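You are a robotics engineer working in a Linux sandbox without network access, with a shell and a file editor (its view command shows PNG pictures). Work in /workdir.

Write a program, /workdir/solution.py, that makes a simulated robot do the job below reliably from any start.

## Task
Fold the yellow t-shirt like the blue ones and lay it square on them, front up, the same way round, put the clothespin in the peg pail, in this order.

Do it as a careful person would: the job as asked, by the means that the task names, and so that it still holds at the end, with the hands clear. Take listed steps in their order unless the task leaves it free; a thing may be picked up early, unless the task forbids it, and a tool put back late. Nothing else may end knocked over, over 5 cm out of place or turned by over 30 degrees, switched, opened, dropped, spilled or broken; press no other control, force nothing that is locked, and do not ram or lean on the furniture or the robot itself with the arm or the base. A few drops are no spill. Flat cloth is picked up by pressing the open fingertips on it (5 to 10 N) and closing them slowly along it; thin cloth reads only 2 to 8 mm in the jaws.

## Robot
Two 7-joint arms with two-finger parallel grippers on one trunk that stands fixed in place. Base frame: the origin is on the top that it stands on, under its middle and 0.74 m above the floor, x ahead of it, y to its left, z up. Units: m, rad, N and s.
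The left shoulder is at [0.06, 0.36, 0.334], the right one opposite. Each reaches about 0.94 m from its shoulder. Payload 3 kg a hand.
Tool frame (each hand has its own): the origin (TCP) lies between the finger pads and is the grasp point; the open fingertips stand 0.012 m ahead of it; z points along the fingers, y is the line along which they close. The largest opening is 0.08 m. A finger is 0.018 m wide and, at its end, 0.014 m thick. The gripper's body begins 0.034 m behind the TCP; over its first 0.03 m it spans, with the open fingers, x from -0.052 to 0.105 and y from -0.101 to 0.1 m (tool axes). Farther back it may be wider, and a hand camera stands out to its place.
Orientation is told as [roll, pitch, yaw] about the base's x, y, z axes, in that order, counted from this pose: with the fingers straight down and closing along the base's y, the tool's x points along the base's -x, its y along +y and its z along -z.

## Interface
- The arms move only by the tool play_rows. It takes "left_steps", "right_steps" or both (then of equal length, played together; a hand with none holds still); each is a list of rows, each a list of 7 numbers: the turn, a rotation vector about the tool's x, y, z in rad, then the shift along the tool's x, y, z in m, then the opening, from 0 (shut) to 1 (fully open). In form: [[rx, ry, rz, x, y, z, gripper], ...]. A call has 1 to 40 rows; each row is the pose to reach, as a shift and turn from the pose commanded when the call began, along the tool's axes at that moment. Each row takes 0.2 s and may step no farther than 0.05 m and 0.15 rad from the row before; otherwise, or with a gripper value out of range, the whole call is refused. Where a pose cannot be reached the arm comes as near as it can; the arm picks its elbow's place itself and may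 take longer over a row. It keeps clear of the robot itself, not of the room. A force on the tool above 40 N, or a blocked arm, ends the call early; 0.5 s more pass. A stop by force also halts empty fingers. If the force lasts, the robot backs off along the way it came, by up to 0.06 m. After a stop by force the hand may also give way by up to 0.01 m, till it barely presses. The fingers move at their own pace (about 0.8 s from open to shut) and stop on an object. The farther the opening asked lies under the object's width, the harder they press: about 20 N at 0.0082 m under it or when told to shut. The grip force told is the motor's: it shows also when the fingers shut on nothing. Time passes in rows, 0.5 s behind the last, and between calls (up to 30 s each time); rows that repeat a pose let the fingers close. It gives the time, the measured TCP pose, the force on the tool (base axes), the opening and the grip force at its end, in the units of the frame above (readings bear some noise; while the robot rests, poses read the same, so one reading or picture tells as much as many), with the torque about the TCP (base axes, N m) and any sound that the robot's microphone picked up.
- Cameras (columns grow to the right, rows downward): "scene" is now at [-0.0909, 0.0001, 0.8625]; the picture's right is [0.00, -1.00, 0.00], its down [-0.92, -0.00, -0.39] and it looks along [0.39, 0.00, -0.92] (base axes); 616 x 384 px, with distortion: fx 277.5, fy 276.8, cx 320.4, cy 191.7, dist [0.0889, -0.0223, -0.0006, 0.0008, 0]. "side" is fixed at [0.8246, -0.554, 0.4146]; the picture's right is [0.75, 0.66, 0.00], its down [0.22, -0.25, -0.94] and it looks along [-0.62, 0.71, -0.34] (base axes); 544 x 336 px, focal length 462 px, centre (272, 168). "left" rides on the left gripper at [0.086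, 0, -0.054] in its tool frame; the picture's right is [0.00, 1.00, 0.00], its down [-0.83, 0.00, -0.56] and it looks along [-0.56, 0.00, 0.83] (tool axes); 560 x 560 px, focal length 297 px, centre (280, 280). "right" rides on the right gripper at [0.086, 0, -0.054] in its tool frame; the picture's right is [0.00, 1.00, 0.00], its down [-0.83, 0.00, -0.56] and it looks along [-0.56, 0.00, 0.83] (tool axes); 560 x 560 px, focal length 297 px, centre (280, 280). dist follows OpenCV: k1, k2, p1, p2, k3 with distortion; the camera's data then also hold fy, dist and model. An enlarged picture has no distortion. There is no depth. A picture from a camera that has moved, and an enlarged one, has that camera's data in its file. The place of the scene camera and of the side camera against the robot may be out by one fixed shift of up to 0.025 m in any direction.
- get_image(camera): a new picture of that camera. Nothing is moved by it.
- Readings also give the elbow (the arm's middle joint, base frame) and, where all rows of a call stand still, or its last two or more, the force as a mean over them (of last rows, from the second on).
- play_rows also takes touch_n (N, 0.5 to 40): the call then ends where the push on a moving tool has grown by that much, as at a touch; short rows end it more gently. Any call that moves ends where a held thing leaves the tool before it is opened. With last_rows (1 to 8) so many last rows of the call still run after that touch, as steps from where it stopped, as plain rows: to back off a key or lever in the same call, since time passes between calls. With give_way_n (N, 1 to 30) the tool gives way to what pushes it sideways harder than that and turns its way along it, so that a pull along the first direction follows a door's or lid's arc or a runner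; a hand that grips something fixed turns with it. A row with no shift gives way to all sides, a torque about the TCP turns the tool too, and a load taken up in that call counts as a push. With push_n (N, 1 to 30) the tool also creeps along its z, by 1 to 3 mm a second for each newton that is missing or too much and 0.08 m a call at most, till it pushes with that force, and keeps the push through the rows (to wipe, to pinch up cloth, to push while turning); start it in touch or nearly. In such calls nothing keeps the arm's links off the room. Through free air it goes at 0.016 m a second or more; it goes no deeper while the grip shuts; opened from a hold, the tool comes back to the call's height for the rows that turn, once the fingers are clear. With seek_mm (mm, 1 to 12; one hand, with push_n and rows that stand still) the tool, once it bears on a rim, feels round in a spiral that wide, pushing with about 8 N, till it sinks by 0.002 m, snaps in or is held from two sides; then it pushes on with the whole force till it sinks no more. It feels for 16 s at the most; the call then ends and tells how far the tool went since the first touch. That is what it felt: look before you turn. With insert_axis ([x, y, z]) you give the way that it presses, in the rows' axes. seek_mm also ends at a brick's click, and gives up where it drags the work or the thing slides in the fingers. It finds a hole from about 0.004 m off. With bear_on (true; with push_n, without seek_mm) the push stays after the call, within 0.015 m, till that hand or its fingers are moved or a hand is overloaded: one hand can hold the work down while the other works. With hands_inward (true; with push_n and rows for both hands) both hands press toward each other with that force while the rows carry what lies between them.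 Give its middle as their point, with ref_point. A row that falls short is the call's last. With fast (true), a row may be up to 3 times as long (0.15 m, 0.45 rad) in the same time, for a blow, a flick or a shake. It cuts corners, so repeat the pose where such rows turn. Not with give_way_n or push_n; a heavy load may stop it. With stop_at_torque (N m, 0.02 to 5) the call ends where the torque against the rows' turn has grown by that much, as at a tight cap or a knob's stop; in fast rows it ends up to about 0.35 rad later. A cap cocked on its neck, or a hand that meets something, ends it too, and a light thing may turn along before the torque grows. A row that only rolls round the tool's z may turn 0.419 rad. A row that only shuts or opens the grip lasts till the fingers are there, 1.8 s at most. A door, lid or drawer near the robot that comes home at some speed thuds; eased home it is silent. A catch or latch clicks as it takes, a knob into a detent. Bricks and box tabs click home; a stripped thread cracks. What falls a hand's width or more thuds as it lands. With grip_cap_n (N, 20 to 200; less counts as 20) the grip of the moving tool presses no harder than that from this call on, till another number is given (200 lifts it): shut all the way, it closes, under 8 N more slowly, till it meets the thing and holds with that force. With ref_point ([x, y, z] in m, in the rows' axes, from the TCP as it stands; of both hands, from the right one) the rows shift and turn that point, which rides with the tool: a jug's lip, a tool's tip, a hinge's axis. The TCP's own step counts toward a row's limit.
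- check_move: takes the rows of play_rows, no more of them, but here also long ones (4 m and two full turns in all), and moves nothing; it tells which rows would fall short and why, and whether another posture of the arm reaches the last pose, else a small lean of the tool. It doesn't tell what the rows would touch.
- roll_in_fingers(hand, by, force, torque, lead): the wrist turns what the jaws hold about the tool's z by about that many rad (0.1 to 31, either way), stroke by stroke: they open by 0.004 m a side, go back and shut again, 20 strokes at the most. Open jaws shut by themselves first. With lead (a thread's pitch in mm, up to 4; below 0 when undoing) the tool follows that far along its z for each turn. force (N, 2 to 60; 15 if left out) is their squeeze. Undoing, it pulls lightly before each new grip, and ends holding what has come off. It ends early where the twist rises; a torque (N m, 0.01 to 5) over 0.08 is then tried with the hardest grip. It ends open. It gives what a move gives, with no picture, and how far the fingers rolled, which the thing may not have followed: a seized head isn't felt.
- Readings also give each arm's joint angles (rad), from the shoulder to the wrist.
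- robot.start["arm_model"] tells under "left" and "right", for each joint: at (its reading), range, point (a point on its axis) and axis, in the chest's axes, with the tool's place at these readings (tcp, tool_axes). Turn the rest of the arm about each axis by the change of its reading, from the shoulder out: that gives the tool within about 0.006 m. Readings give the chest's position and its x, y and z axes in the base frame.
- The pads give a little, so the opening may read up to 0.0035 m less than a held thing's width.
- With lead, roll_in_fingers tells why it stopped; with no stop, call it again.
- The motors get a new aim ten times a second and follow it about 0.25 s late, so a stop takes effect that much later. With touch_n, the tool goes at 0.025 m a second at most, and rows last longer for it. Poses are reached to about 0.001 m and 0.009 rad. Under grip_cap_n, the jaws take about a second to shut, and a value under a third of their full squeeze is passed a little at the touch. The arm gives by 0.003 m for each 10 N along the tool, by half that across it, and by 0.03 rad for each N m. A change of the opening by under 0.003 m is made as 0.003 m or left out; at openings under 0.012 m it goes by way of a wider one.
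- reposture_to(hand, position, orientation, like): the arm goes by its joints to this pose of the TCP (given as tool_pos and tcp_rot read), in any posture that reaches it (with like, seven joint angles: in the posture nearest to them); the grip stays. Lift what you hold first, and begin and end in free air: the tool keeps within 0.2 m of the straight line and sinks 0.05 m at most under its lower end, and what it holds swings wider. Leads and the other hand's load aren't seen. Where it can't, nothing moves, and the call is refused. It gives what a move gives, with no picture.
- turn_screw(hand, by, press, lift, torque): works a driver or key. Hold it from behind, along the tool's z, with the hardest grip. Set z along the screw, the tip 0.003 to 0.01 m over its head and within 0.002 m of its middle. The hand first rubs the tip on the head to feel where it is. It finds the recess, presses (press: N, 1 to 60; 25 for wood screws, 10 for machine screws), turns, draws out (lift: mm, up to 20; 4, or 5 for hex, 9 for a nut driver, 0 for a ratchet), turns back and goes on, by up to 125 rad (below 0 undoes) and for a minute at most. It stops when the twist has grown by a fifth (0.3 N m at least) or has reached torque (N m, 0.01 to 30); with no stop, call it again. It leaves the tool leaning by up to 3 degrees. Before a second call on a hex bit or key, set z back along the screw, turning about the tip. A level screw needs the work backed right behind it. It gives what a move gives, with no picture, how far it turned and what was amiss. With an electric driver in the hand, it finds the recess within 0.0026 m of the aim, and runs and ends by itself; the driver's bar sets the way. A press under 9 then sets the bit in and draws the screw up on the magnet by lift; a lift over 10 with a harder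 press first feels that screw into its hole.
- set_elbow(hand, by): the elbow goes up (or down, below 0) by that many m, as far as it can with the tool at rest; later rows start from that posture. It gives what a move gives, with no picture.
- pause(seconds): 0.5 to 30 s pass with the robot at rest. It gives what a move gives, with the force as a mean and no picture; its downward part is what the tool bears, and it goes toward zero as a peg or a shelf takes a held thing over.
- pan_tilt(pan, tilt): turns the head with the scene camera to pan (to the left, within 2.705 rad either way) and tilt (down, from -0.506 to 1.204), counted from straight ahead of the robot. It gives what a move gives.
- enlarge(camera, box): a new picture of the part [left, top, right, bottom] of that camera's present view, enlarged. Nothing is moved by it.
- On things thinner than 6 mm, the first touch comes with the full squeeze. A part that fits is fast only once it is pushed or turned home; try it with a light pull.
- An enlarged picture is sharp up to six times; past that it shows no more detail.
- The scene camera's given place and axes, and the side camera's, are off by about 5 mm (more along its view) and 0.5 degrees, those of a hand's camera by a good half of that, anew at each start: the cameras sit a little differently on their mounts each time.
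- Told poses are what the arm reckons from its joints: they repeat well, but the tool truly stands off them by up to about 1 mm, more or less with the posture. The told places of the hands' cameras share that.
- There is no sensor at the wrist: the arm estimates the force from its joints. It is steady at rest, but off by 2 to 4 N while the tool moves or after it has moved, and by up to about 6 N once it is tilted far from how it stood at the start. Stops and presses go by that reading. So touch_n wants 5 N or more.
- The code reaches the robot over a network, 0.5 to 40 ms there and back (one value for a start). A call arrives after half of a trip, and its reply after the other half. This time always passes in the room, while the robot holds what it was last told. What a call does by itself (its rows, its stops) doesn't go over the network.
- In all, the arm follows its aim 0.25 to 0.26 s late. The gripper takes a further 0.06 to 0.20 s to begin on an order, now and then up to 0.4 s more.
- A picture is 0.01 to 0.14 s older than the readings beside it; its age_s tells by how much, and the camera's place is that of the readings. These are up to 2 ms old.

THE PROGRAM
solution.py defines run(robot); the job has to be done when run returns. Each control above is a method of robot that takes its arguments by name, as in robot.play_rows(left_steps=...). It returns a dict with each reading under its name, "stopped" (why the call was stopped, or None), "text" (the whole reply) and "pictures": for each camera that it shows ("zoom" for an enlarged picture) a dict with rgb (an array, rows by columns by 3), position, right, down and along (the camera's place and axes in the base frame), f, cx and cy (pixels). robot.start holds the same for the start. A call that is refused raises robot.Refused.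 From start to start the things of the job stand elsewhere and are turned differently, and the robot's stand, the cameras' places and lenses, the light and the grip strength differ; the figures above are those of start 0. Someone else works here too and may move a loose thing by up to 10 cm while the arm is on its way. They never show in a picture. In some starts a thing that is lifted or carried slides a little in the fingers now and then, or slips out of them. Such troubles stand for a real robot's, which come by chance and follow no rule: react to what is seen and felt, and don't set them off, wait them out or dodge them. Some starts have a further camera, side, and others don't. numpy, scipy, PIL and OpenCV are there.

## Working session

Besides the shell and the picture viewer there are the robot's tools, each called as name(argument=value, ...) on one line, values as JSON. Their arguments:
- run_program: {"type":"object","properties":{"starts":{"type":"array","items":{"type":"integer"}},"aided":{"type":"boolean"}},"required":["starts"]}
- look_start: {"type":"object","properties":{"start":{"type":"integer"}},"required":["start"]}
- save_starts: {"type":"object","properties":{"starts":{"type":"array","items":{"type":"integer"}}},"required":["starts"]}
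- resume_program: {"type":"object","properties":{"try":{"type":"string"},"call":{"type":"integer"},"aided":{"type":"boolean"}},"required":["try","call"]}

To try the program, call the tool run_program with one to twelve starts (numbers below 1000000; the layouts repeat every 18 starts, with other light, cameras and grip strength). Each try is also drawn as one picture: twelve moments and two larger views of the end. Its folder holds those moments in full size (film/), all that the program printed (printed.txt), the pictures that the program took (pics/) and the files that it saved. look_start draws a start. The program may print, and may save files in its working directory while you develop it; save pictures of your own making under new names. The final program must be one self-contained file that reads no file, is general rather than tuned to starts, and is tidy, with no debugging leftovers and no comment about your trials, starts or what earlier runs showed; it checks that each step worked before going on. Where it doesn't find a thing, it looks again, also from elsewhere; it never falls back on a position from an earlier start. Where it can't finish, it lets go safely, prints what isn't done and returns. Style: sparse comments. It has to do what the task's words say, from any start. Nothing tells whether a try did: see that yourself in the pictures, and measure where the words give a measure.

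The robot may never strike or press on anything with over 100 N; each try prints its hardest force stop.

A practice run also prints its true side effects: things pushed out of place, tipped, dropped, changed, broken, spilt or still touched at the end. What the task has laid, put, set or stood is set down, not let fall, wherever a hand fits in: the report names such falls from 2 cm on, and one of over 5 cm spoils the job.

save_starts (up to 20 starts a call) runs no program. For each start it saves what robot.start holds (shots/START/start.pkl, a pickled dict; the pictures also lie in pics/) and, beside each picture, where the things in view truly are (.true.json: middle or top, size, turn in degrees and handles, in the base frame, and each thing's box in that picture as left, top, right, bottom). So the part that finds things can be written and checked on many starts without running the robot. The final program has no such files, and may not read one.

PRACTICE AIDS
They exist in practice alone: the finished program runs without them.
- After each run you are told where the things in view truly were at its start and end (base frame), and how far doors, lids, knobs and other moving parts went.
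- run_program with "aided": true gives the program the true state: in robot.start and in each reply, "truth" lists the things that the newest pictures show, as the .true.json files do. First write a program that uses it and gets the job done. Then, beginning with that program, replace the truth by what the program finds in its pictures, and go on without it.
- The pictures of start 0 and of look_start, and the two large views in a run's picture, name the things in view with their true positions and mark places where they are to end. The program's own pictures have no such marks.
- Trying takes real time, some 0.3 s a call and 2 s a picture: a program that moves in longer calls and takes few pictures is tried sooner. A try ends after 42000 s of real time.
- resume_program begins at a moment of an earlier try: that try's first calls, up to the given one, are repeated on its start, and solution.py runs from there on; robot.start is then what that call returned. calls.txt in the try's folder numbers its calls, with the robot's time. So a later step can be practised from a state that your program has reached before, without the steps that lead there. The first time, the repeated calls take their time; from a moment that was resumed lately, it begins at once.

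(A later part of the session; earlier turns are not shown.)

View /workdir/runs/002_start7/pics/000_scene.png

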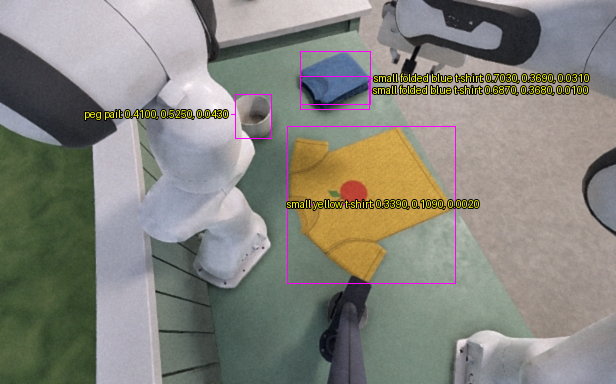

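```bash
cd /workdir; python3 -c "
from PIL import Image
W=Image.new('RGB',(544*3,336*3))
for j,i in enumerate([0,1,2,3,7,8,10,13,15]):
    W.paste(Image.open(f'shots/{i}/pics/000_side.png'),(544*(j%3),336*(j//3)))
W.save(f'pics/sides.png')
"
```

```text
(no output)
```

View /workdir/pics/sides.png

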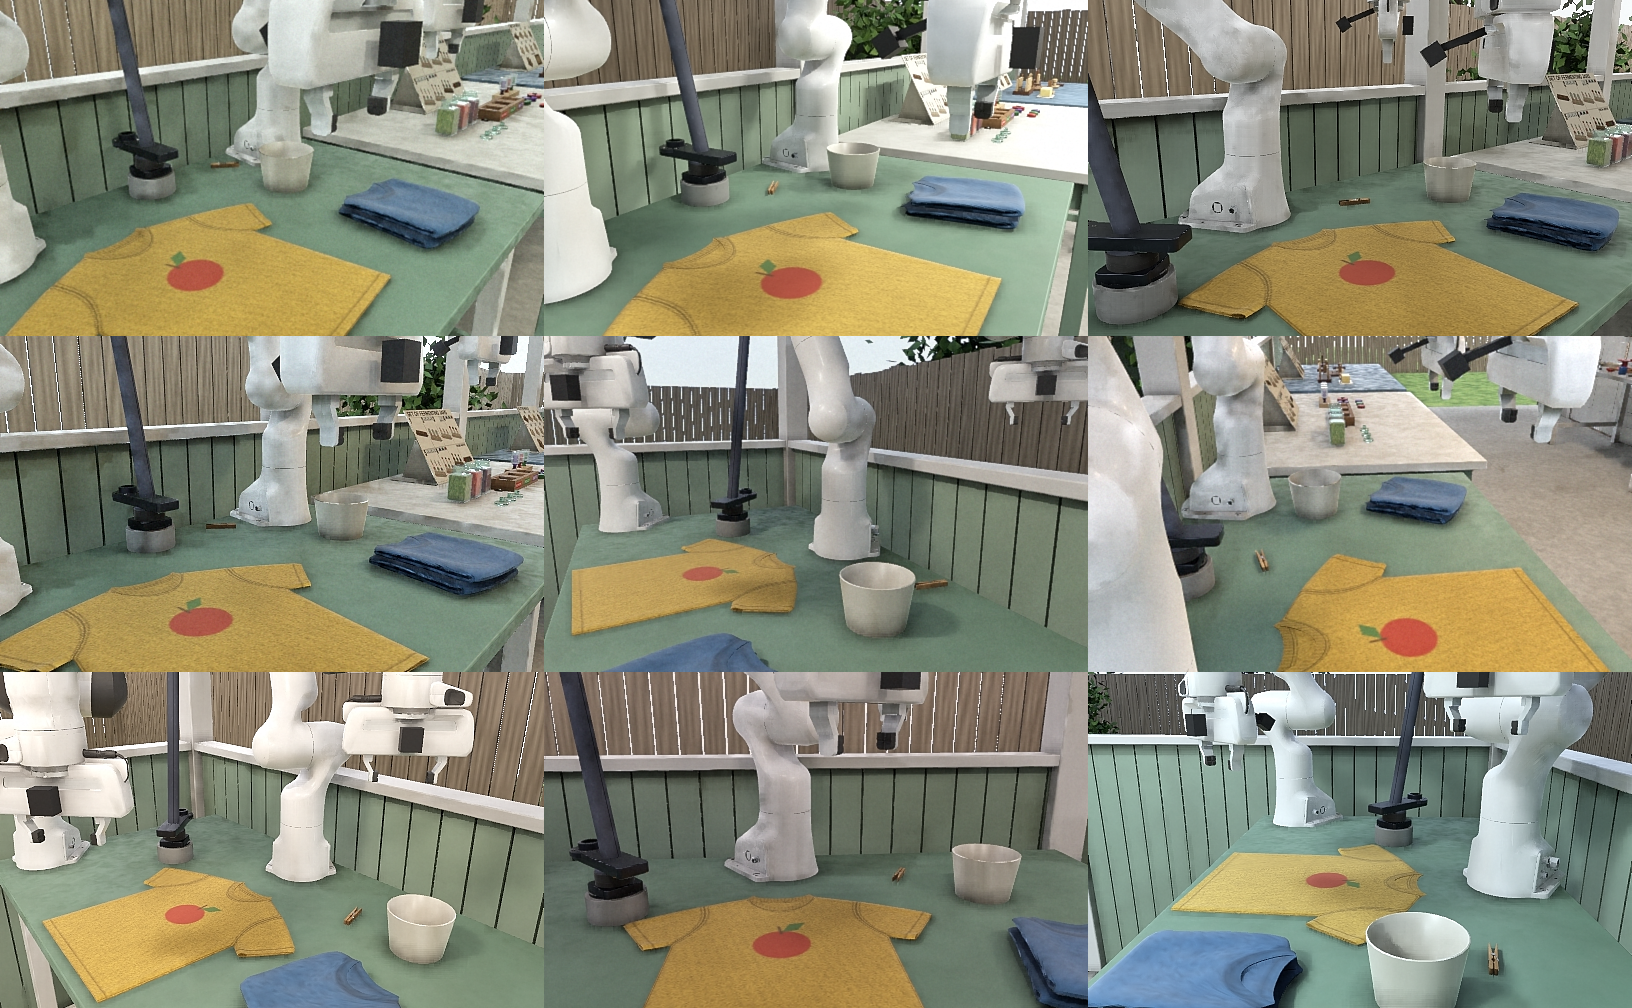

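```bash
mkdir -p /workdir/dev && cd /workdir/dev && cat > lib0.py <<'EOF'
import time
import numpy as np
import cv2
from scipy.spatial.transform import Rotation as Rot

DOWN = np.diag([-1.0, 1.0, -1.0])
HANDS = ("left", "right")

def rpy(r=0, p=0, y=0):
    return Rot.from_euler("xyz", [r, p, y]).as_matrix() @ DOWN

def rv(v):
    return Rot.from_rotvec(v).as_matrix()

def V(*a): return np.array(a, float)

class Bot:
    def __init__(s, robot):
        s.r = robot; s.last = robot.start
        s.g = {h: (0.0 if s.last[h + "_opening"] < 0.012 else s.last[h + "_opening"] / 0.08) for h in HANDS}
        s.g = {h: min(1.0, g) for h, g in s.g.items()}
        s.t0 = time.time()
    def pose(s, h):
        return np.array(s.last[h + "_tool_pos"]), rpy(*s.last[h + "_tcp_rot"])
    def log(s, tag):
        L = s.last
        print(f"[{tag}] t={L['time']} wall={time.time()-s.t0:.0f} stop={L['stopped']}")
        for h in HANDS:
            print("   ", h, L[h + "_tool_pos"], L[h + "_tcp_rot"], "F", L[h + "_contact_force"], "op", L[h + "_opening"], L[h + "_grasp_force"], "q", L[h + "_joint angles"])
        if L["stopped"]: print("    TEXT", L["text"][:400])
    def play(s, paths, **kw):
        n = len(next(iter(paths.values())))
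        for i in range(0, n, 40):
            args = {}
            for h, path in paths.items():
                p0, R0 = s.pose(h)
                rows = []
                for p, R, g in path[i:i + 40]:
                    rows.append([*Rot.from_matrix(R0.T @ R).as_rotvec(), *(R0.T @ (p - p0)), g])
                    s.g[h] = g
                args[h + "_steps"] = [[float(x) for x in r] for r in rows]
            s.last = s.r.play_rows(**args, **kw)
            if s.last["stopped"]: break
        return s.last
    def go(s, step=0.04, turn=0.12, **way):
        kw = {k: way.pop(k) for k in list(way) if k not in HANDS}
        way = {h: (w if isinstance(w, list) else [w]) for h, w in way.items()}
        cur = {h: (*s.pose(h), s.g[h]) for h in way}
        paths = {h: [] for h in way}
        for k in range(len(next(iter(way.values())))):
            n = 1; leg = {}
            for h in way:
                w = tuple(way[h][k]) + (None,) * 3
                p, R, g = [cur[h][j] if w[j] is None else w[j] for j in range(3)]
                d = Rot.from_matrix(cur[h][1].T @ R).as_rotvec()
                n = max(n, int(np.ceil(np.linalg.norm(p - cur[h][0]) / step)), int(np.ceil(np.linalg.norm(d) / turn)))
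                leg[h] = (np.array(p, float), R, g, d)
            for h, (p, R, g, d) in leg.items():
                for i in range(1, n + 1):
                    t = i / n
                    paths[h].append((cur[h][0] + t * (p - cur[h][0]), cur[h][1] @ rv(t * d), g))
                cur[h] = (p, R, g)
        return s.play(paths, **kw)
    def pinch(s, hands, force=7, n=10):
        s.last = s.r.play_rows(**{h + "_steps": [[0, 0, 0, 0, 0, 0, s.g[h]]] * 6 for h in hands}, push_n=force)
        s.log("pressed")
        s.last = s.r.play_rows(**{h + "_steps": [[0, 0, 0, 0, 0, 0, float(g)] for g in np.linspace(s.g[h], 0, n + 1)[1:]] + [[0] * 7] * 2 for h in hands}, push_n=force)
        for h in hands: s.g[h] = 0.0
        s.log("pinched")
    def pic(s, cam):
        return s.r.get_image(camera=cam)["pictures"][cam]
    def zoom(s, cam, box):
        return s.r.enlarge(camera=cam, box=[int(b) for b in box])["pictures"]["zoom"]

def thing(reply, name):
    return [t for t in reply["truth"] if name in t["name"]]
EOF
cat > e1.py <<'EOF'
def run(robot):
    b = Bot(robot)
    print(robot.start["truth"])
    b.zoom("scene", [280, 90, 470, 250]); b.zoom("scene", [210, 95, 300, 175])
    b.zoom("side", [330, 160, 500, 260])
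    b.go(left=(V(0.40, 0.245, 0.22), rpy(0, 0.3, 0)), right=(V(0.33, -0.16, 0.42), rpy(0, 0.35, 0)))
    b.log("look")
    print(b.last["text"], list(b.last["pictures"]))
    b.pic("left"); b.pic("right")
    c = np.array(thing(robot.start, "yellow")[0]["own_corners"])
    neck = np.array(thing(robot.start, "yellow")[0]["neck"])
    mid = (c[0] + c[1]) / 2
    u = mid - neck; u[2] = 0; u /= np.linalg.norm(u); v = V(-u[1], u[0], 0)
    a = np.arctan2(u[1], u[0])
    pl = mid - 0.03 * u + 0.12 * v; pr = mid - 0.03 * u - 0.12 * v
    Rl = rpy(0, 0, a - np.pi / 2); Rr = rpy(0, 0, a + np.pi / 2)
    Z = V(0, 0, 1)
    b.go(left=[(pl + 0.15 * Z, Rl, 0.5), (pl + 0.025 * Z,)], right=[(pr + 0.15 * Z, Rr, 0.5), (pr + 0.025 * Z,)])
    b.log("above")
    b.pinch(HANDS)
    b.pic("left"); b.pic("side")
    b.go(step=0.02, left=(pl + 0.10 * Z - 0.03 * u,), right=(pr + 0.10 * Z - 0.03 * u,))
    b.log("lift1")
    b.pic("left"); b.pic("side")
    b.go(step=0.03, left=(pl + 0.5 * Z - 0.15 * u,), right=(pr + 0.5 * Z - 0.15 * u,))
    b.log("lift2")
    b.pic("scene"); b.pic("side"); b.pic("left")
EOF
cat > mk.sh <<'EOF'
#!/bin/bash
cd /workdir/dev; cat "$@" > ../solution.py
EOF
chmod +x mk.sh; ./mk.sh lib0.py e1.py
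```

```text
(no output)
```

run_program(starts=[0], aided=true)

```text
start 0: the program ran to its end; ended at 19 s after 18 calls; force stops 0; side effects: small tee is still touched; picture: runs/003_start0/film.png
truly, at the start (base frame, m): small yellow t-shirt middle [0.354, -0.155, 0.002], its own corners (two of the hem, then the upper outer ends) [[0.604, -0.291, 0.002], [0.563, 0.039, 0.002], [0.209, 0.081, 0.003], [0.272, -0.42, 0.003]], the middle of its top edge [0.153, -0.18, 0.002], 100% lying open; clothespin middle [0.006, 0.215, 0.005], turned -131.0 degrees; peg pail middle [0.199, 0.224, 0.043], turned 154.0 degrees; small folded blue t-shirt middle [0.488, 0.245, 0.031], turned 86.0 degrees; small folded blue t-shirt middle [0.478, 0.246, 0.01], turned 83.0 degrees
truly, at the end (base frame, m): small yellow t-shirt middle [0.397, -0.152, 0.296], its own corners (two of the hem, then the upper outer ends) [[0.449, -0.292, 0.488], [0.415, -0.003, 0.489], [0.399, 0.015, 0.158], [0.444, -0.324, 0.159]], the middle of its top edge [0.396, -0.154, 0.096], 15% lying open; clothespin middle [0.006, 0.215, 0.005], turned -131.0 degrees; peg pail middle [0.199, 0.224, 0.043], turned 154.0 degrees
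tool_pos: [0.3997, 0.2447, 0.2202]
left_tcp_rot: [0.005, 0.297, 0.002]
left_contact_force: [-0.3, -1.6, 0.1]
left_wrist_torque: [0.31, 0.0, 0.14]
left_opening: 0.08
left_grasp_force: 0.0
left_joint angles: [0.155, -0.243, 0.138, 2.608, 0.127, 1.065, 0.208]
left_elbow: [0.062, 0.3481, 0.6601]
right_tool_pos: [0.33, -0.16, 0.4203]
right_tcp_rot: [0.001, 0.344, -0.003]
right_contact_force: [-0.1, 0.2, -0.8]
right_wrist_torque: [0.18, 0.0, -0.17]
right_opening: 0.08
right_grasp_force: 0.0
right_joint angles: [0.349, -0.518, 0.147, 2.314, 0.227, 1.649, 0.45]
right_elbow: [-0.0252, -0.378, 0.649]
left joints allow a turn about the tool's z of: [4.014, -1.92]
right joints allow a turn about the tool's z of: [2.269, -5.411]
chest position: [-0.0001, -0.0001, 0.3341]
chest axes: [[1.0, -0.0001, 0.0], [0.0001, 1.0, 0.0], [0.0, 0.0, 1.0]]
head pan, tilt: [0.002, 1.173] []
[above] t=6.8 wall=24 stop=None
    left [0.5388, -0.011, 0.0273] [-0.004, -0.005, -1.443] F [0.5, -1.8, 1.8] op 0.04 0.1 q [0.407, 0.688, 0.243, 1.963, -0.297, 0.522, -0.588]
    right [0.5669, -0.2489, 0.0256] [0.007, 0.004, 1.696] F [-0.4, 0.0, 0.6] op 0.04 0.1 q [0.283, 0.517, -0.056, 2.288, 0.072, 0.346, -1.531]
[pressed] t=8.5 wall=50 stop=None
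    left [0.5388, -0.0113, 0.0189] [-0.002, -0.005, -1.443] F [0.4, -0.8, 1.0] op 0.04 0.1 q [0.412, 0.707, 0.236, 1.957, -0.304, 0.508, -0.585]
    right [0.5675, -0.2485, 0.0156] [0.003, 0.004, 1.697] F [-1.2, -0.4, 4.8] op 0.0398 0.0 q [0.279, 0.545, -0.051, 2.281, 0.073, 0.323, -1.529]
[pinched] t=13.8 wall=170 stop=None
    left [0.5388, -0.0115, 0.0147] [0.002, -0.009, -1.445] F [2.0, -1.7, 6.6] op 0.0035 20.1 q [0.414, 0.717, 0.232, 1.957, -0.309, 0.496, -0.581]
    right [0.5677, -0.2479, 0.0152] [0.0, -0.004, 1.7] F [-1.0, 0.4, 6.8] op 0.0039 20.1 q [0.265, 0.545, -0.038, 2.281, 0.075, 0.316, -1.538]
[lift1] t=15.4 wall=207 stop=None
    left [0.509, -0.0143, 0.099] [-0.001, -0.007, -1.445] F [0.2, -2.2, 1.0] op 0.0035 20.0 q [0.38, 0.485, 0.309, 2.089, -0.244, 0.597, -0.586]
    right [0.5379, -0.2526, 0.0996] [0.004, -0.002, 1.698] F [1.5, 0.6, -1.6] op 0.0037 20.4 q [0.279, 0.265, -0.054, 2.431, 0.037, 0.45, -1.504]
[lift2] t=19.0 wall=272 stop=None
    left [0.3912, -0.0302, 0.502] [-0.001, -0.007, -1.443] F [0.3, -1.4, -1.1] op 0.0035 20.1 q [0.374, -0.171, 0.445, 1.808, 0.079, 1.485, -0.639]
    right [0.4202, -0.2668, 0.5014] [0.004, -0.002, 1.698] F [0.8, 0.9, -0.9] op 0.0037 19.7 q [0.291, -0.574, -0.028, 2.192, -0.012, 1.529, -1.431]
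```

View /workdir/runs/003_start0/film.png

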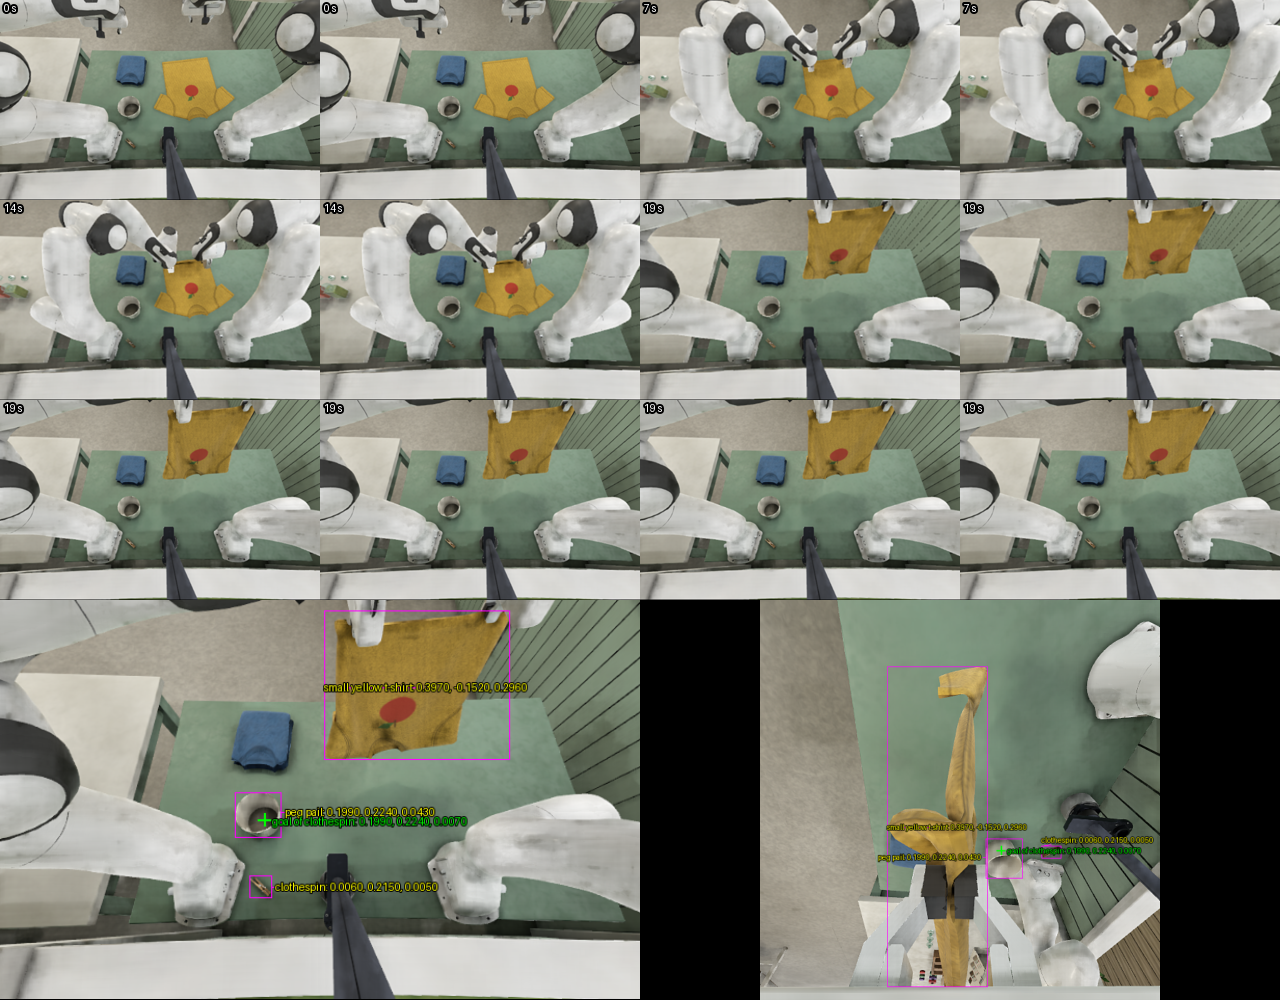

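```bash
cd /workdir/runs/003_start0; ls . pics film; cat calls.txt | cut -c1-200; head -c 1500 printed.txt
cat > /workdir/dev/sheet.py <<'EOF'
import sys
from PIL import Image
def sheet(files, out, cols=3, w=600):
    ims=[Image.open(f).convert('RGB') for f in files]
    ims=[im.resize((w,int(im.height*w/im.width)),Image.LANCZOS) for im in ims]
    rows=[ims[i:i+cols] for i in range(0,len(ims),cols)]
    W=Image.new('RGB',(w*min(cols,len(ims)),sum(max(i.height for i in r) for r in rows)))
    y=0
    for r in rows:
        for j,im in enumerate(r): W.paste(im,(j*w,y))
        y+=max(i.height for i in r)
    W.save(out)
if __name__=='__main__':
    sheet(sys.argv[3:], '/workdir/pics/sheet.png', int(sys.argv[1]), int(sys.argv[2]))
EOF
```

```text
.:
calls.txt
film
film.png
pics
printed.txt
solution.py

film:
00_0s.png
01_0s.png
02_7s.png
03_7s.png
04_14s.png
05_14s.png
06_19s.png
07_19s.png
08_19s.png
09_19s.png
10_19s.png
11_19s.png

pics:
000_left.json
000_left.png
000_right.json
000_right.png
000_scene.json
000_scene.png
000_side.json
000_side.png
001_zoom.json
001_zoom.png
002_zoom.json
002_zoom.png
003_zoom.json
003_zoom.png
005_left.json
005_left.png
006_right.json
006_right.png
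012_left.json
012_left.png
013_side.json
013_side.png
015_left.json
015_left.png
016_side.json
016_side.png
019_scene.json
019_scene.png
020_side.json
020_side.png
021_left.json
021_left.png
1 0.1 s enlarge
2 0.1 s enlarge
3 0.1 s enlarge
4 2.2 s play_rows
5 2.3 s get_image
6 2.3 s get_image
7 6.8 s play_rows
8 8.5 s play_rows
9 13.8 s play_rows
10 13.8 s get_image
11 13.9 s get_image
12 15.4 s play_rows
13 15.4 s get_image
14 15.4 s get_image
15 19.0 s play_rows
16 19.0 s get_image
17 19.0 s get_image
18 19.1 s get_image
[{'name': 'small yellow t-shirt', 'centre': [0.354, -0.155, 0.002], 'corners': [[0.604, -0.291, 0.002], [0.563, 0.039, 0.002], [0.209, 0.081, 0.003], [0.272, -0.42, 0.003]], 'top_z': 0.008, 'own_corners': [[0.604, -0.291, 0.002], [0.563, 0.039, 0.002], [0.209, 0.081, 0.003], [0.272, -0.42, 0.003]], 'lies_open': 1.0, 'neck': [0.153, -0.18, 0.002]}, {'name': 'clothespin', 'centre': [0.006, 0.215, 0.005], 'size': [0.072, 0.012, 0.01], 'yaw': -131.0, 'tilt': 0, 'foot_top_z': [0.0, 0.01]}, {'name': 'peg pail', 'centre': [0.199, 0.224, 0.043], 'size': [0.124, 0.118, 0.085], 'yaw': 154.0, 'tilt': 0, 'foot_top_z': [0.0, 0.085]}, {'name': 'small folded blue t-shirt', 'centre': [0.488, 0.245, 0.031], 'size': [0.189, 0.229, 0.021], 'yaw': 86.0, 'tilt': 0, 'foot_top_z': [0.021, 0.042]}, {'name': 'small folded blue t-shirt', 'centre': [0.478, 0.246, 0.01], 'size': [0.189, 0.229, 0.021], 'yaw': 83.0, 'tilt': 0, 'foot_top_z': [-0.002, 0.022]}]
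[look] t=2.2 wall=7 stop=None
    left [0.3997, 0.2447, 0.2202] [0.005, 0.297, 0.002] F [-0.3, -1.6, 0.1] op 0.08 0.0 q [0.155, -0.243, 0.138, 2.608, 0.127, 1.065, 0.208]
    right [0.33, -0.16, 0.4203] [0.001, 0.344, -0.003] F [-0.1, 0.2, -0.8] op 0.08 0.0 q [0.349, -0.518, 0.147, 2.314, 0.227, 1.649, 0.45]
time: 2.2
left_tool_pos: [0.3997, 0.2447, 0.2202]
left_tcp_rot: [0.005, 0.297, 0.002]
left_contact_force: [-0.3, -1.6, 0.1]
left_wrist_torque: [0.31, 0.0, 0.14]
left_opening: 0.08
left_grasp_force: 0.0
left_joint angles: [0.155, -0.243, 0.138, 2.6
```

```bash
cd /workdir/runs/003_start0/pics; python3 /workdir/dev/sheet.py 3 620 001_zoom.png 002_zoom.png 003_zoom.png 005_left.png 006_right.png 012_left.png 013_side.png 016_side.png 020_side.png; python3 -c "
from PIL import Image
for f in ['001','002','003']: print(Image.open(f+'_zoom.png').size, open(f+'_zoom.json').read())"
```

```text
(616, 385) {"position": [-0.0909, 0.0001, 0.8625], "right": [0.0022, -1.0, 0.0], "down": [-0.9216, -0.002, -0.3882], "along": [0.3882, 0.0009, -0.9216], "f": 672.9, "cx": 179.8, "cy": 243.8, "age_s": 0.025}
(616, 385) {"position": [-0.0909, 0.0001, 0.8625], "right": [0.0023, -1.0, 0.0], "down": [-0.9216, -0.0021, -0.3882], "along": [0.3882, 0.0009, -0.9216], "f": 1346.0, "cx": 621.2, "cy": 465.1, "age_s": 0.022}
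(544, 336) {"position": [0.8246, -0.554, 0.4146], "right": [0.7511, 0.6602, 0.0], "down": [0.2232, -0.2539, -0.9411], "along": [-0.6214, 0.7068, -0.338], "f": 1477.0, "cx": -185.6, "cy": 33.6, "age_s": 0.1}
```

View /workdir/pics/sheet.png

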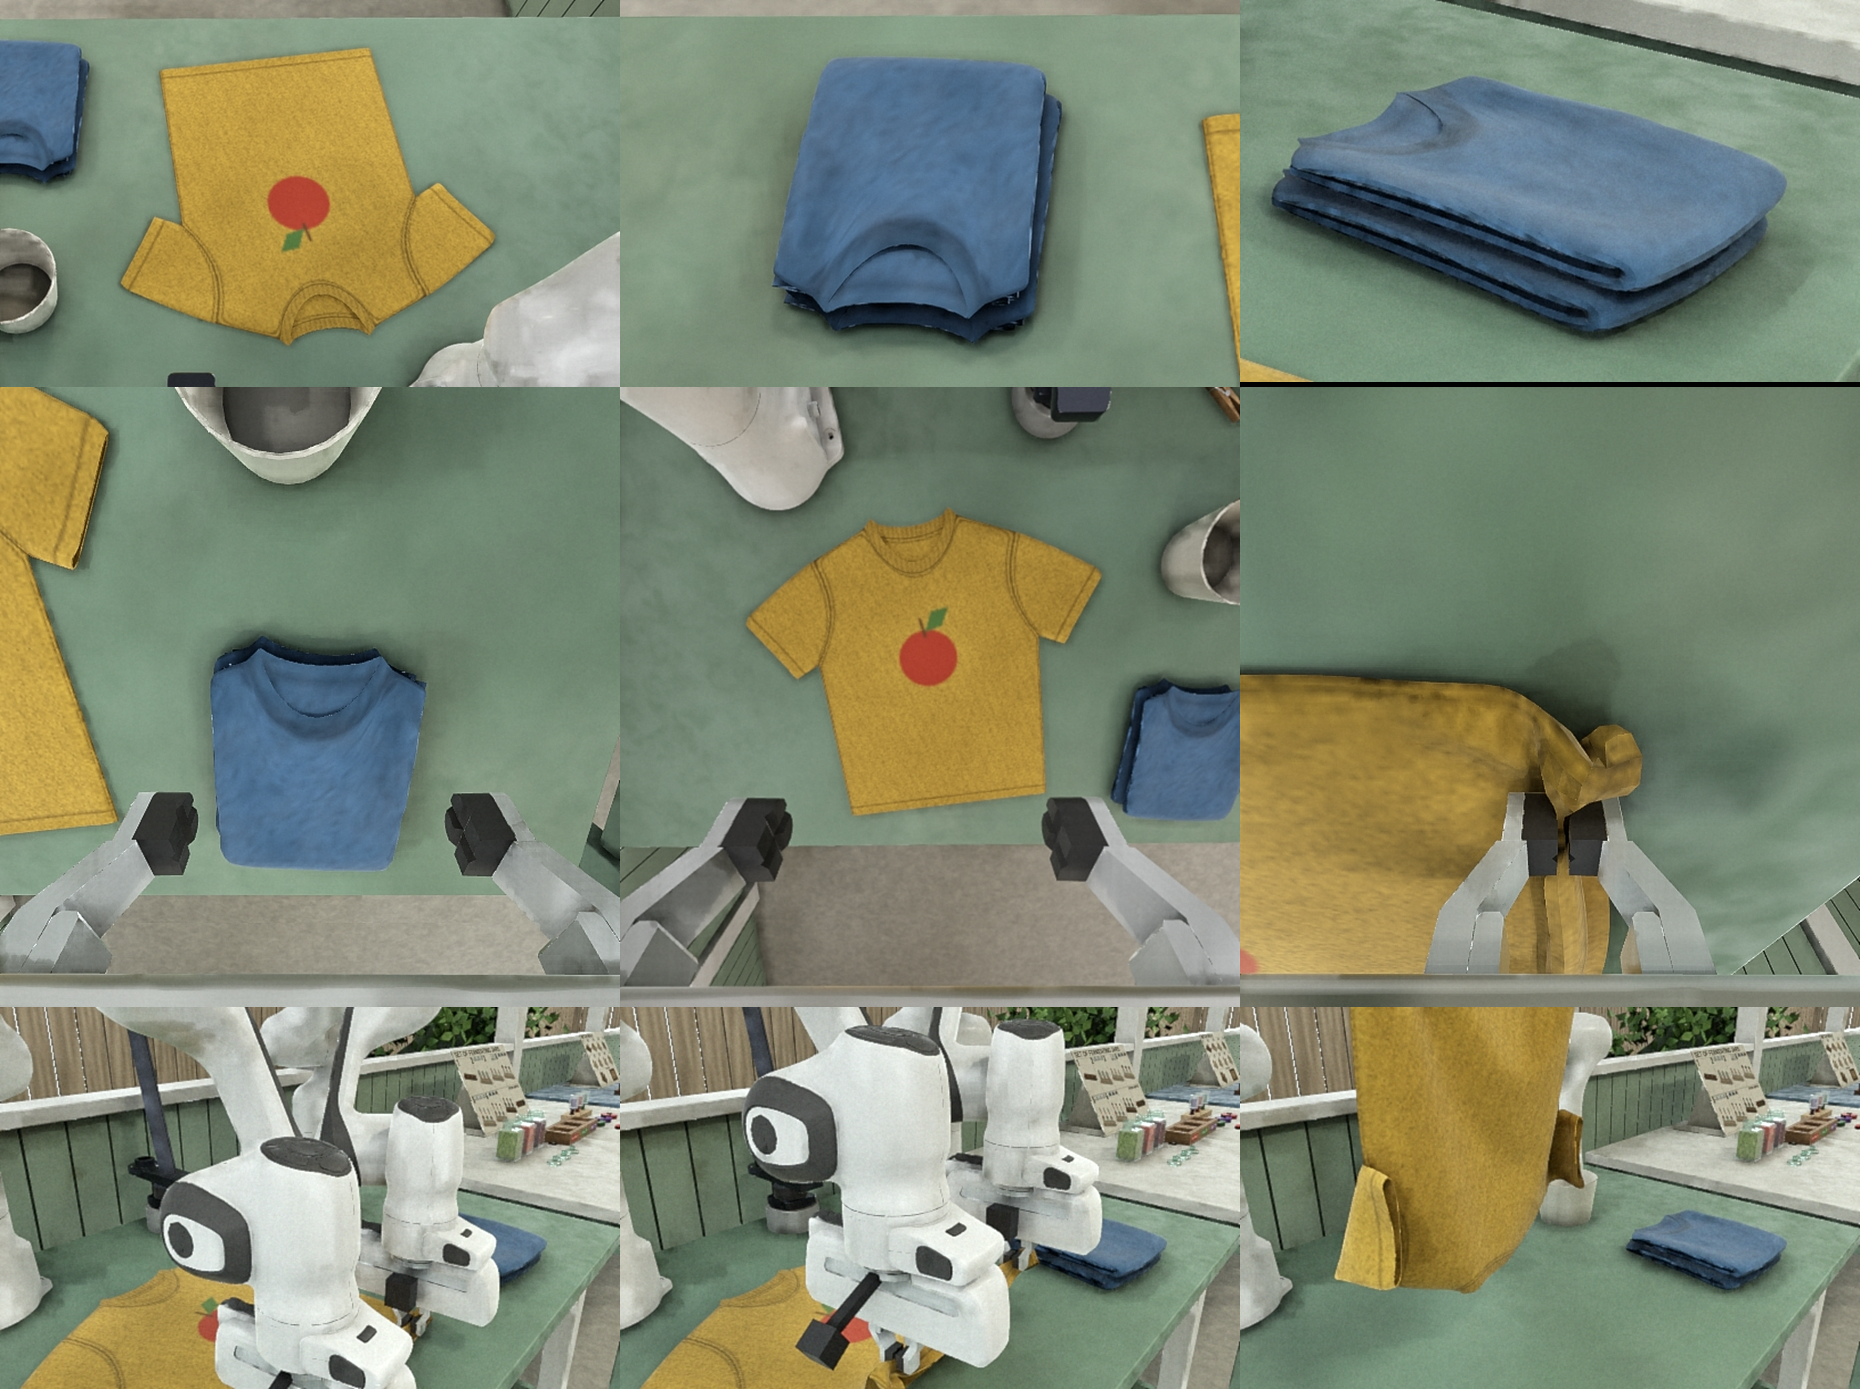

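```bash
cd /workdir/dev && which gcc cc g++ clang; python3 -c "import numba" ; cat >> lib0.py <<'EOF'

Z = V(0, 0, 1)
def frame(a):
    return V(np.cos(a), np.sin(a), 0), V(-np.sin(a), np.cos(a), 0)
def shirt_frame(reply):
    t = thing(reply, "yellow")[0]
    c = np.array(t["own_corners"]); neck = np.array(t["neck"]); neck[2] = 0
    d = (c[0] + c[1]) / 2 - neck
    return neck, np.arctan2(d[1], d[0])
def pinch2(b, hands, force=7, n=4, wait=3):
    b.last = b.r.play_rows(**{h + "_steps": [[0, 0, 0, 0, 0, 0, b.g[h]]] * wait + [[0, 0, 0, 0, 0, 0, float(g)] for g in np.linspace(b.g[h], 0, n + 1)[1:]] for h in hands}, push_n=force)
    for h in hands: b.g[h] = 0.0
    b.log("pinched")
def truth(b):
    r = b.r.get_image(camera="scene")
    print(thing(r, "yellow"))
    return r
EOF
cat > e2.py <<'EOF'
def run(robot):
    b = Bot(robot)
    neck, a = shirt_frame(robot.start)
    u, v = frame(a)
    pl = neck + 0.025 * u + 0.097 * v; pr = neck + 0.415 * u + 0.097 * v
    Rl = rpy(0, 0, a); Rr = rpy(0, 0, a + np.pi)
    b.go(left=[(V(0.33, 0.1, 0.25), Rl, 0.45), (pl + 0.12 * Z,), (pl + 0.018 * Z,)],
         right=[(pr + 0.25 * Z - 0.1 * v, rpy(0, 0, 1.7), 0.45), (pr + 0.12 * Z, Rr), (pr + 0.018 * Z,)], turn=0.14)
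    b.log("above")
    b.pic("left"); b.pic("right")
    pinch2(b, HANDS)
    b.pic("left"); b.pic("right"); b.pic("side")
    b.go(step=0.025, left=(pl + 0.12 * Z - 0.03 * v,), right=(pr + 0.12 * Z - 0.03 * v,))
    b.log("lift1")
    b.pic("left"); b.pic("right"); b.pic("side")
    a2 = np.radians(-35); u2, v2 = frame(a2)
    c = V(0.40, -0.13, 0) + 0.12 * v2
    b.go(step=0.025, turn=0.07, left=[(pl + 0.25 * Z - 0.05 * v + 0.03 * u,), (c - 0.195 * u2 + 0.38 * Z, rpy(0, 0, a2))],
         right=[(pr + 0.25 * Z - 0.05 * v + 0.03 * u,), (c + 0.195 * u2 + 0.38 * Z, rpy(0, 0, a2 + np.pi))])
    b.log("hang")
    b.pic("left"); b.pic("right"); b.pic("side"); truth(b)
EOF
./mk.sh lib0.py e2.py
```

```text
which: no gcc in (/usr/local/sbin:/usr/local/bin:/usr/sbin:/usr/bin:/sbin:/bin)
which: no cc in (/usr/local/sbin:/usr/local/bin:/usr/sbin:/usr/bin:/sbin:/bin)
which: no g++ in (/usr/local/sbin:/usr/local/bin:/usr/sbin:/usr/bin:/sbin:/bin)
which: no clang in (/usr/local/sbin:/usr/local/bin:/usr/sbin:/usr/bin:/sbin:/bin)
Traceback (most recent call last):
  File "<string>", line 1, in <module>
    import numba
ModuleNotFoundError: No module named 'numba'
```

run_program(starts=[0], aided=true)

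```text
start 0: the program ran to its end; ended at 16 s after 16 calls; force stops 0; side effects: small tee is still touched; picture: runs/004_start0/film.png
truly, at the start (base frame, m): small yellow t-shirt middle [0.354, -0.155, 0.002], its own corners (two of the hem, then the upper outer ends) [[0.604, -0.291, 0.002], [0.563, 0.039, 0.002], [0.209, 0.081, 0.003], [0.272, -0.42, 0.003]], the middle of its top edge [0.153, -0.18, 0.002], 100% lying open; clothespin middle [0.006, 0.215, 0.005], turned -131.0 degrees; peg pail middle [0.199, 0.224, 0.043], turned 154.0 degrees; small folded blue t-shirt middle [0.488, 0.245, 0.031], turned 86.0 degrees; small folded blue t-shirt middle [0.478, 0.246, 0.01], turned 83.0 degrees
truly, at the end (base frame, m): small yellow t-shirt middle [0.457, -0.021, 0.25], its own corners (two of the hem, then the upper outer ends) [[0.647, -0.157, 0.119], [0.653, -0.139, 0.314], [0.363, 0.054, 0.224], [0.361, 0.031, 0.03]], the middle of its top edge [0.294, 0.095, 0.277], 12% lying open; clothespin middle [0.006, 0.215, 0.005], turned -131.0 degrees; peg pail middle [0.199, 0.224, 0.043], turned 154.0 degrees; small folded blue t-shirt middle [0.488, 0.245, 0.031], turned 86.0 degrees; small folded blue t-shirt middle [0.478, 0.246, 0.01], turned 83.0 degrees
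[above] t=6.2 wall=17 stop=None
    left [0.166, -0.0799, 0.0175] [0.0, 0.0, 0.124] F [-0.5, -2.1, 2.0] op 0.0357 0.0 q [0.869, 0.483, 0.347, 2.47, -0.644, 0.267, 1.934]
    right [0.5535, -0.0317, 0.0183] [0.001, 0.0, -3.019] F [0.1, -0.1, 0.2] op 0.0361 0.0 q [0.283, 0.693, 0.284, 2.002, -0.387, 0.497, -2.416]
[pinched] t=10.6 wall=123 stop=None
    left [0.1664, -0.081, 0.0145] [-0.005, 0.002, 0.124] F [0.1, -0.9, 7.8] op 0.0044 17.6 q [0.88, 0.494, 0.335, 2.464, -0.651, 0.255, 1.937]
    right [0.5538, -0.0317, 0.0153] [-0.002, 0.005, -3.019] F [0.5, -1.8, 7.1] op 0.0041 20.0 q [0.284, 0.7, 0.281, 2.002, -0.394, 0.485, -2.41]
[lift1] t=12.3 wall=204 stop=None
    left [0.1684, -0.1098, 0.1171] [0.0, 0.004, 0.124] F [1.1, -0.5, 0.3] op 0.0044 17.7 q [0.738, 0.244, 0.571, 2.456, -0.271, 0.496, 1.66]
    right [0.5559, -0.0626, 0.1166] [-0.002, 0.003, -3.019] F [-0.1, 0.2, -1.2] op 0.0041 20.2 q [0.14, 0.447, 0.398, 2.112, -0.288, 0.63, -2.529]
[hang] t=16.4 wall=401 stop=None
    left [0.3086, 0.08, 0.3804] [0.006, -0.003, -0.609] F [0.7, -3.2, 0.0] op 0.0041 17.7 q [0.644, -0.585, 0.176, 2.501, 0.098, 1.216, 0.147]
    right [0.6296, -0.1423, 0.3808] [0.002, -0.002, 2.531] F [-0.1, 0.7, -0.9] op 0.0041 19.8 q [0.019, 0.171, 0.374, 1.737, -0.065, 1.248, -2.122]
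[{'name': 'small yellow t-shirt', 'centre': [0.457, -0.02, 0.25], 'corners': [[0.655, -0.134, 0.324], [0.282, 0.103, 0.224], [0.274, 0.092, 0.33], [0.645, -0.16, 0.131]], 'top_z': 0.379, 'own_corners': [[0.647, -0.158, 0.119], [0.653, -0.139, 0.314], [0.363, 0.054, 0.224], [0.362, 0.031, 0.03]], 'lies_open': 0.12, 'neck': [0.294, 0.096, 0.277]}]
```

```bash
cd /workdir/runs/004_start0/pics; ls *.png; cat ../calls.txt;  python3 /workdir/dev/sheet.py 4 460 $(ls *.png | tail -n +7)
```

```text
000_left.png
000_right.png
000_scene.png
000_side.png
003_left.png
004_right.png
006_left.png
007_right.png
008_side.png
011_left.png
012_right.png
013_side.png
015_left.png
016_right.png
017_side.png
018_scene.png
1 6.2 s play_rows
2 6.2 s get_image
3 6.2 s get_image
4 10.6 s play_rows
5 10.6 s get_image
6 10.6 s get_image
7 10.6 s get_image
8 12.3 s play_rows
9 12.3 s get_image
10 12.4 s get_image
11 12.4 s get_image
12 16.4 s play_rows
13 16.4 s get_image
14 16.4 s get_image
15 16.4 s get_image
16 16.5 s get_image
```

View /workdir/pics/sheet.png

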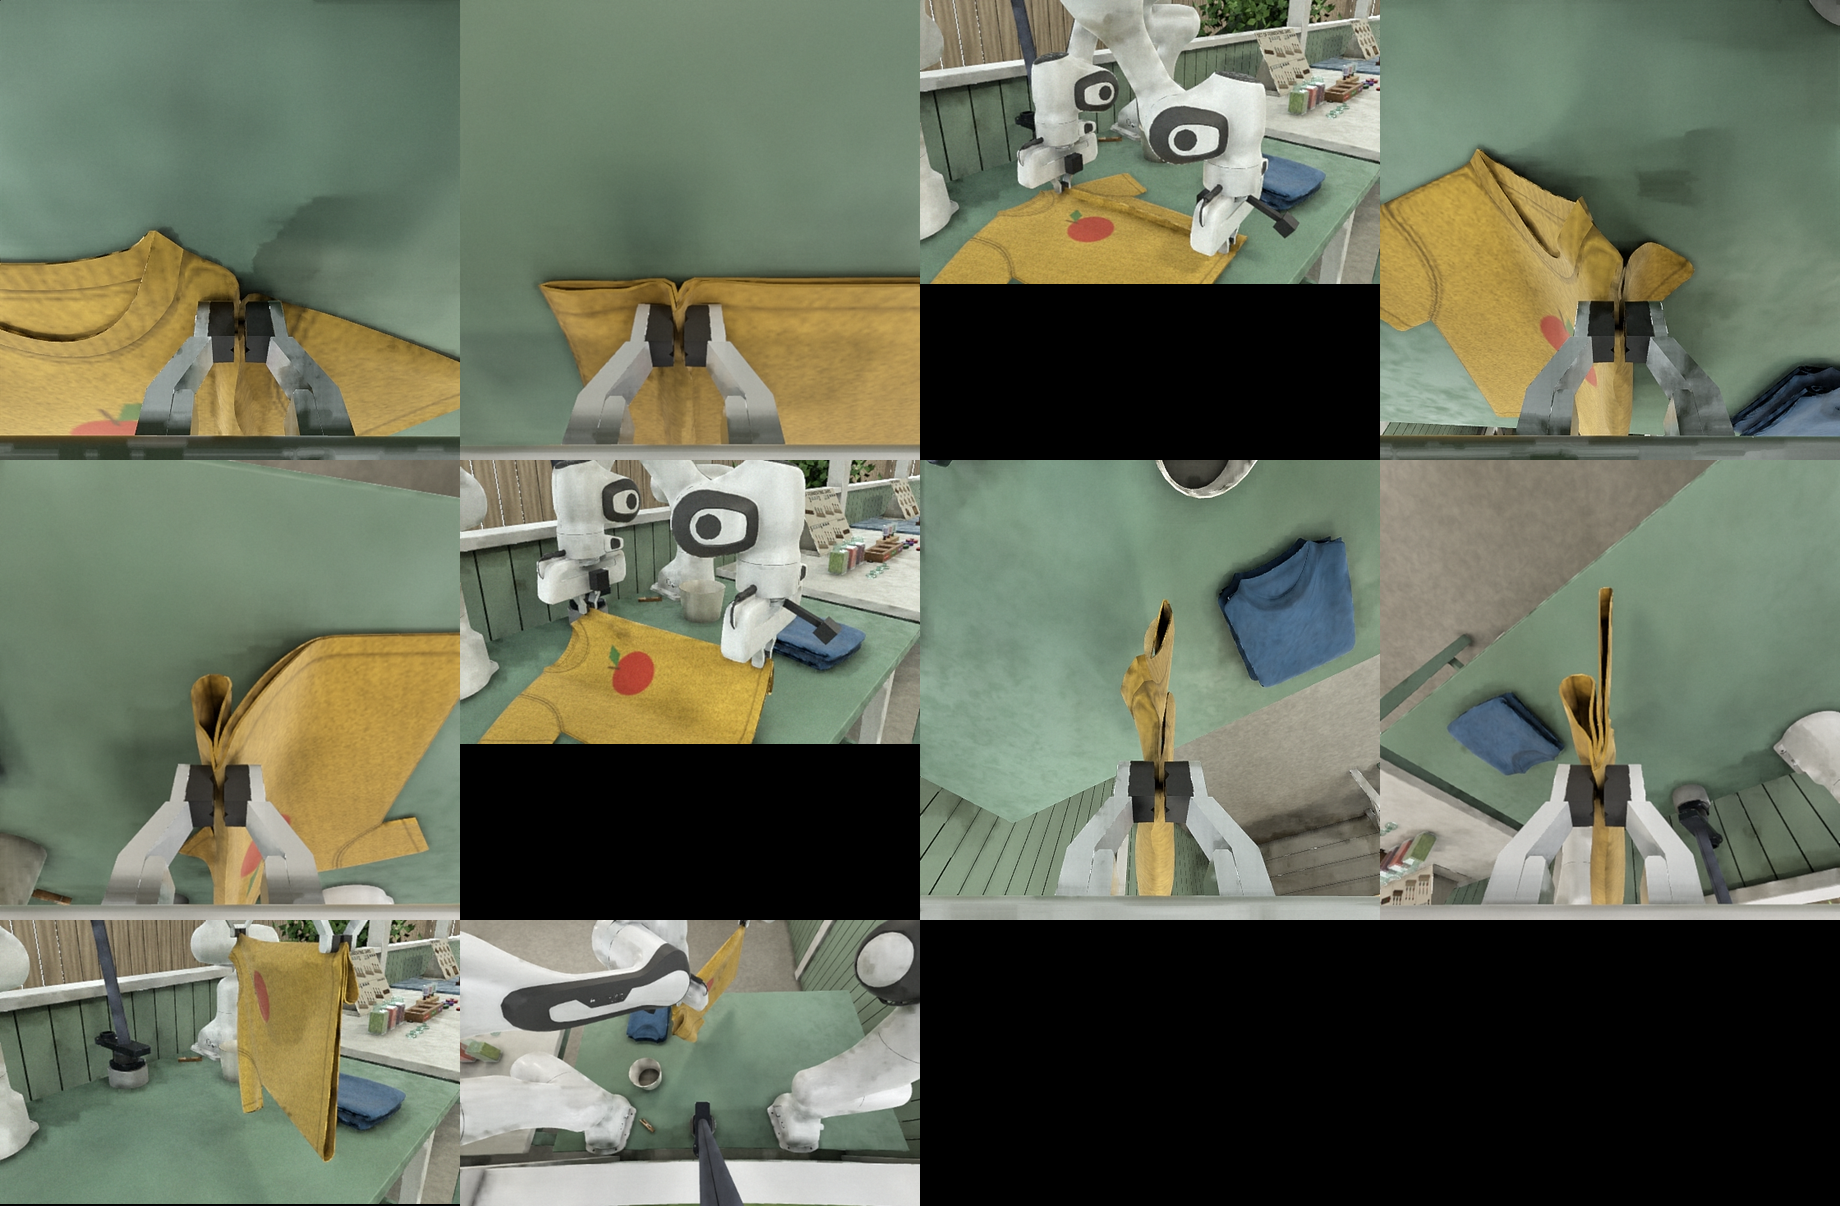

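```bash
cd /workdir/dev && cat > e3.py <<'EOF'
def run(robot):
    b = Bot(robot)
    a2 = np.radians(-35); u2, v2 = frame(a2)
    c = V(0.40, -0.13, 0)
    def both(pts, g=None, **kw):
        b.go(left=[(c + w * v2 - 0.195 * u2 + z * Z, rpy(0, 0, a2), g) for w, z in pts],
             right=[(c + w * v2 + 0.195 * u2 + z * Z, rpy(0, 0, a2 + np.pi), g) for w, z in pts], **kw)
        b.log(str(pts))
        b.pic("left"); b.pic("right"); b.pic("side")
    both([(-0.095, 0.19)], step=0.025)
    both([(0.005, 0.095)], step=0.02)
    both([(0.085, 0.022)], step=0.02)
    both([(0.085, 0.022)], g=0.4)
    both([(0.09, 0.05), (0.09, 0.25)], g=0.4)
    truth(b)
    b.go(left=(V(0.35, 0.3, 0.3),), right=(V(0.52, -0.22, 0.38), rpy(0, 0, 2.53) @ rv(V(0, -0.3, 0))), step=0.048)
    b.pic("right"); b.zoom("scene", [280, 90, 470, 250]); b.pic("side")
    truth(b)
EOF
./mk.sh lib0.py e3.py
```

```text
(no output)
```

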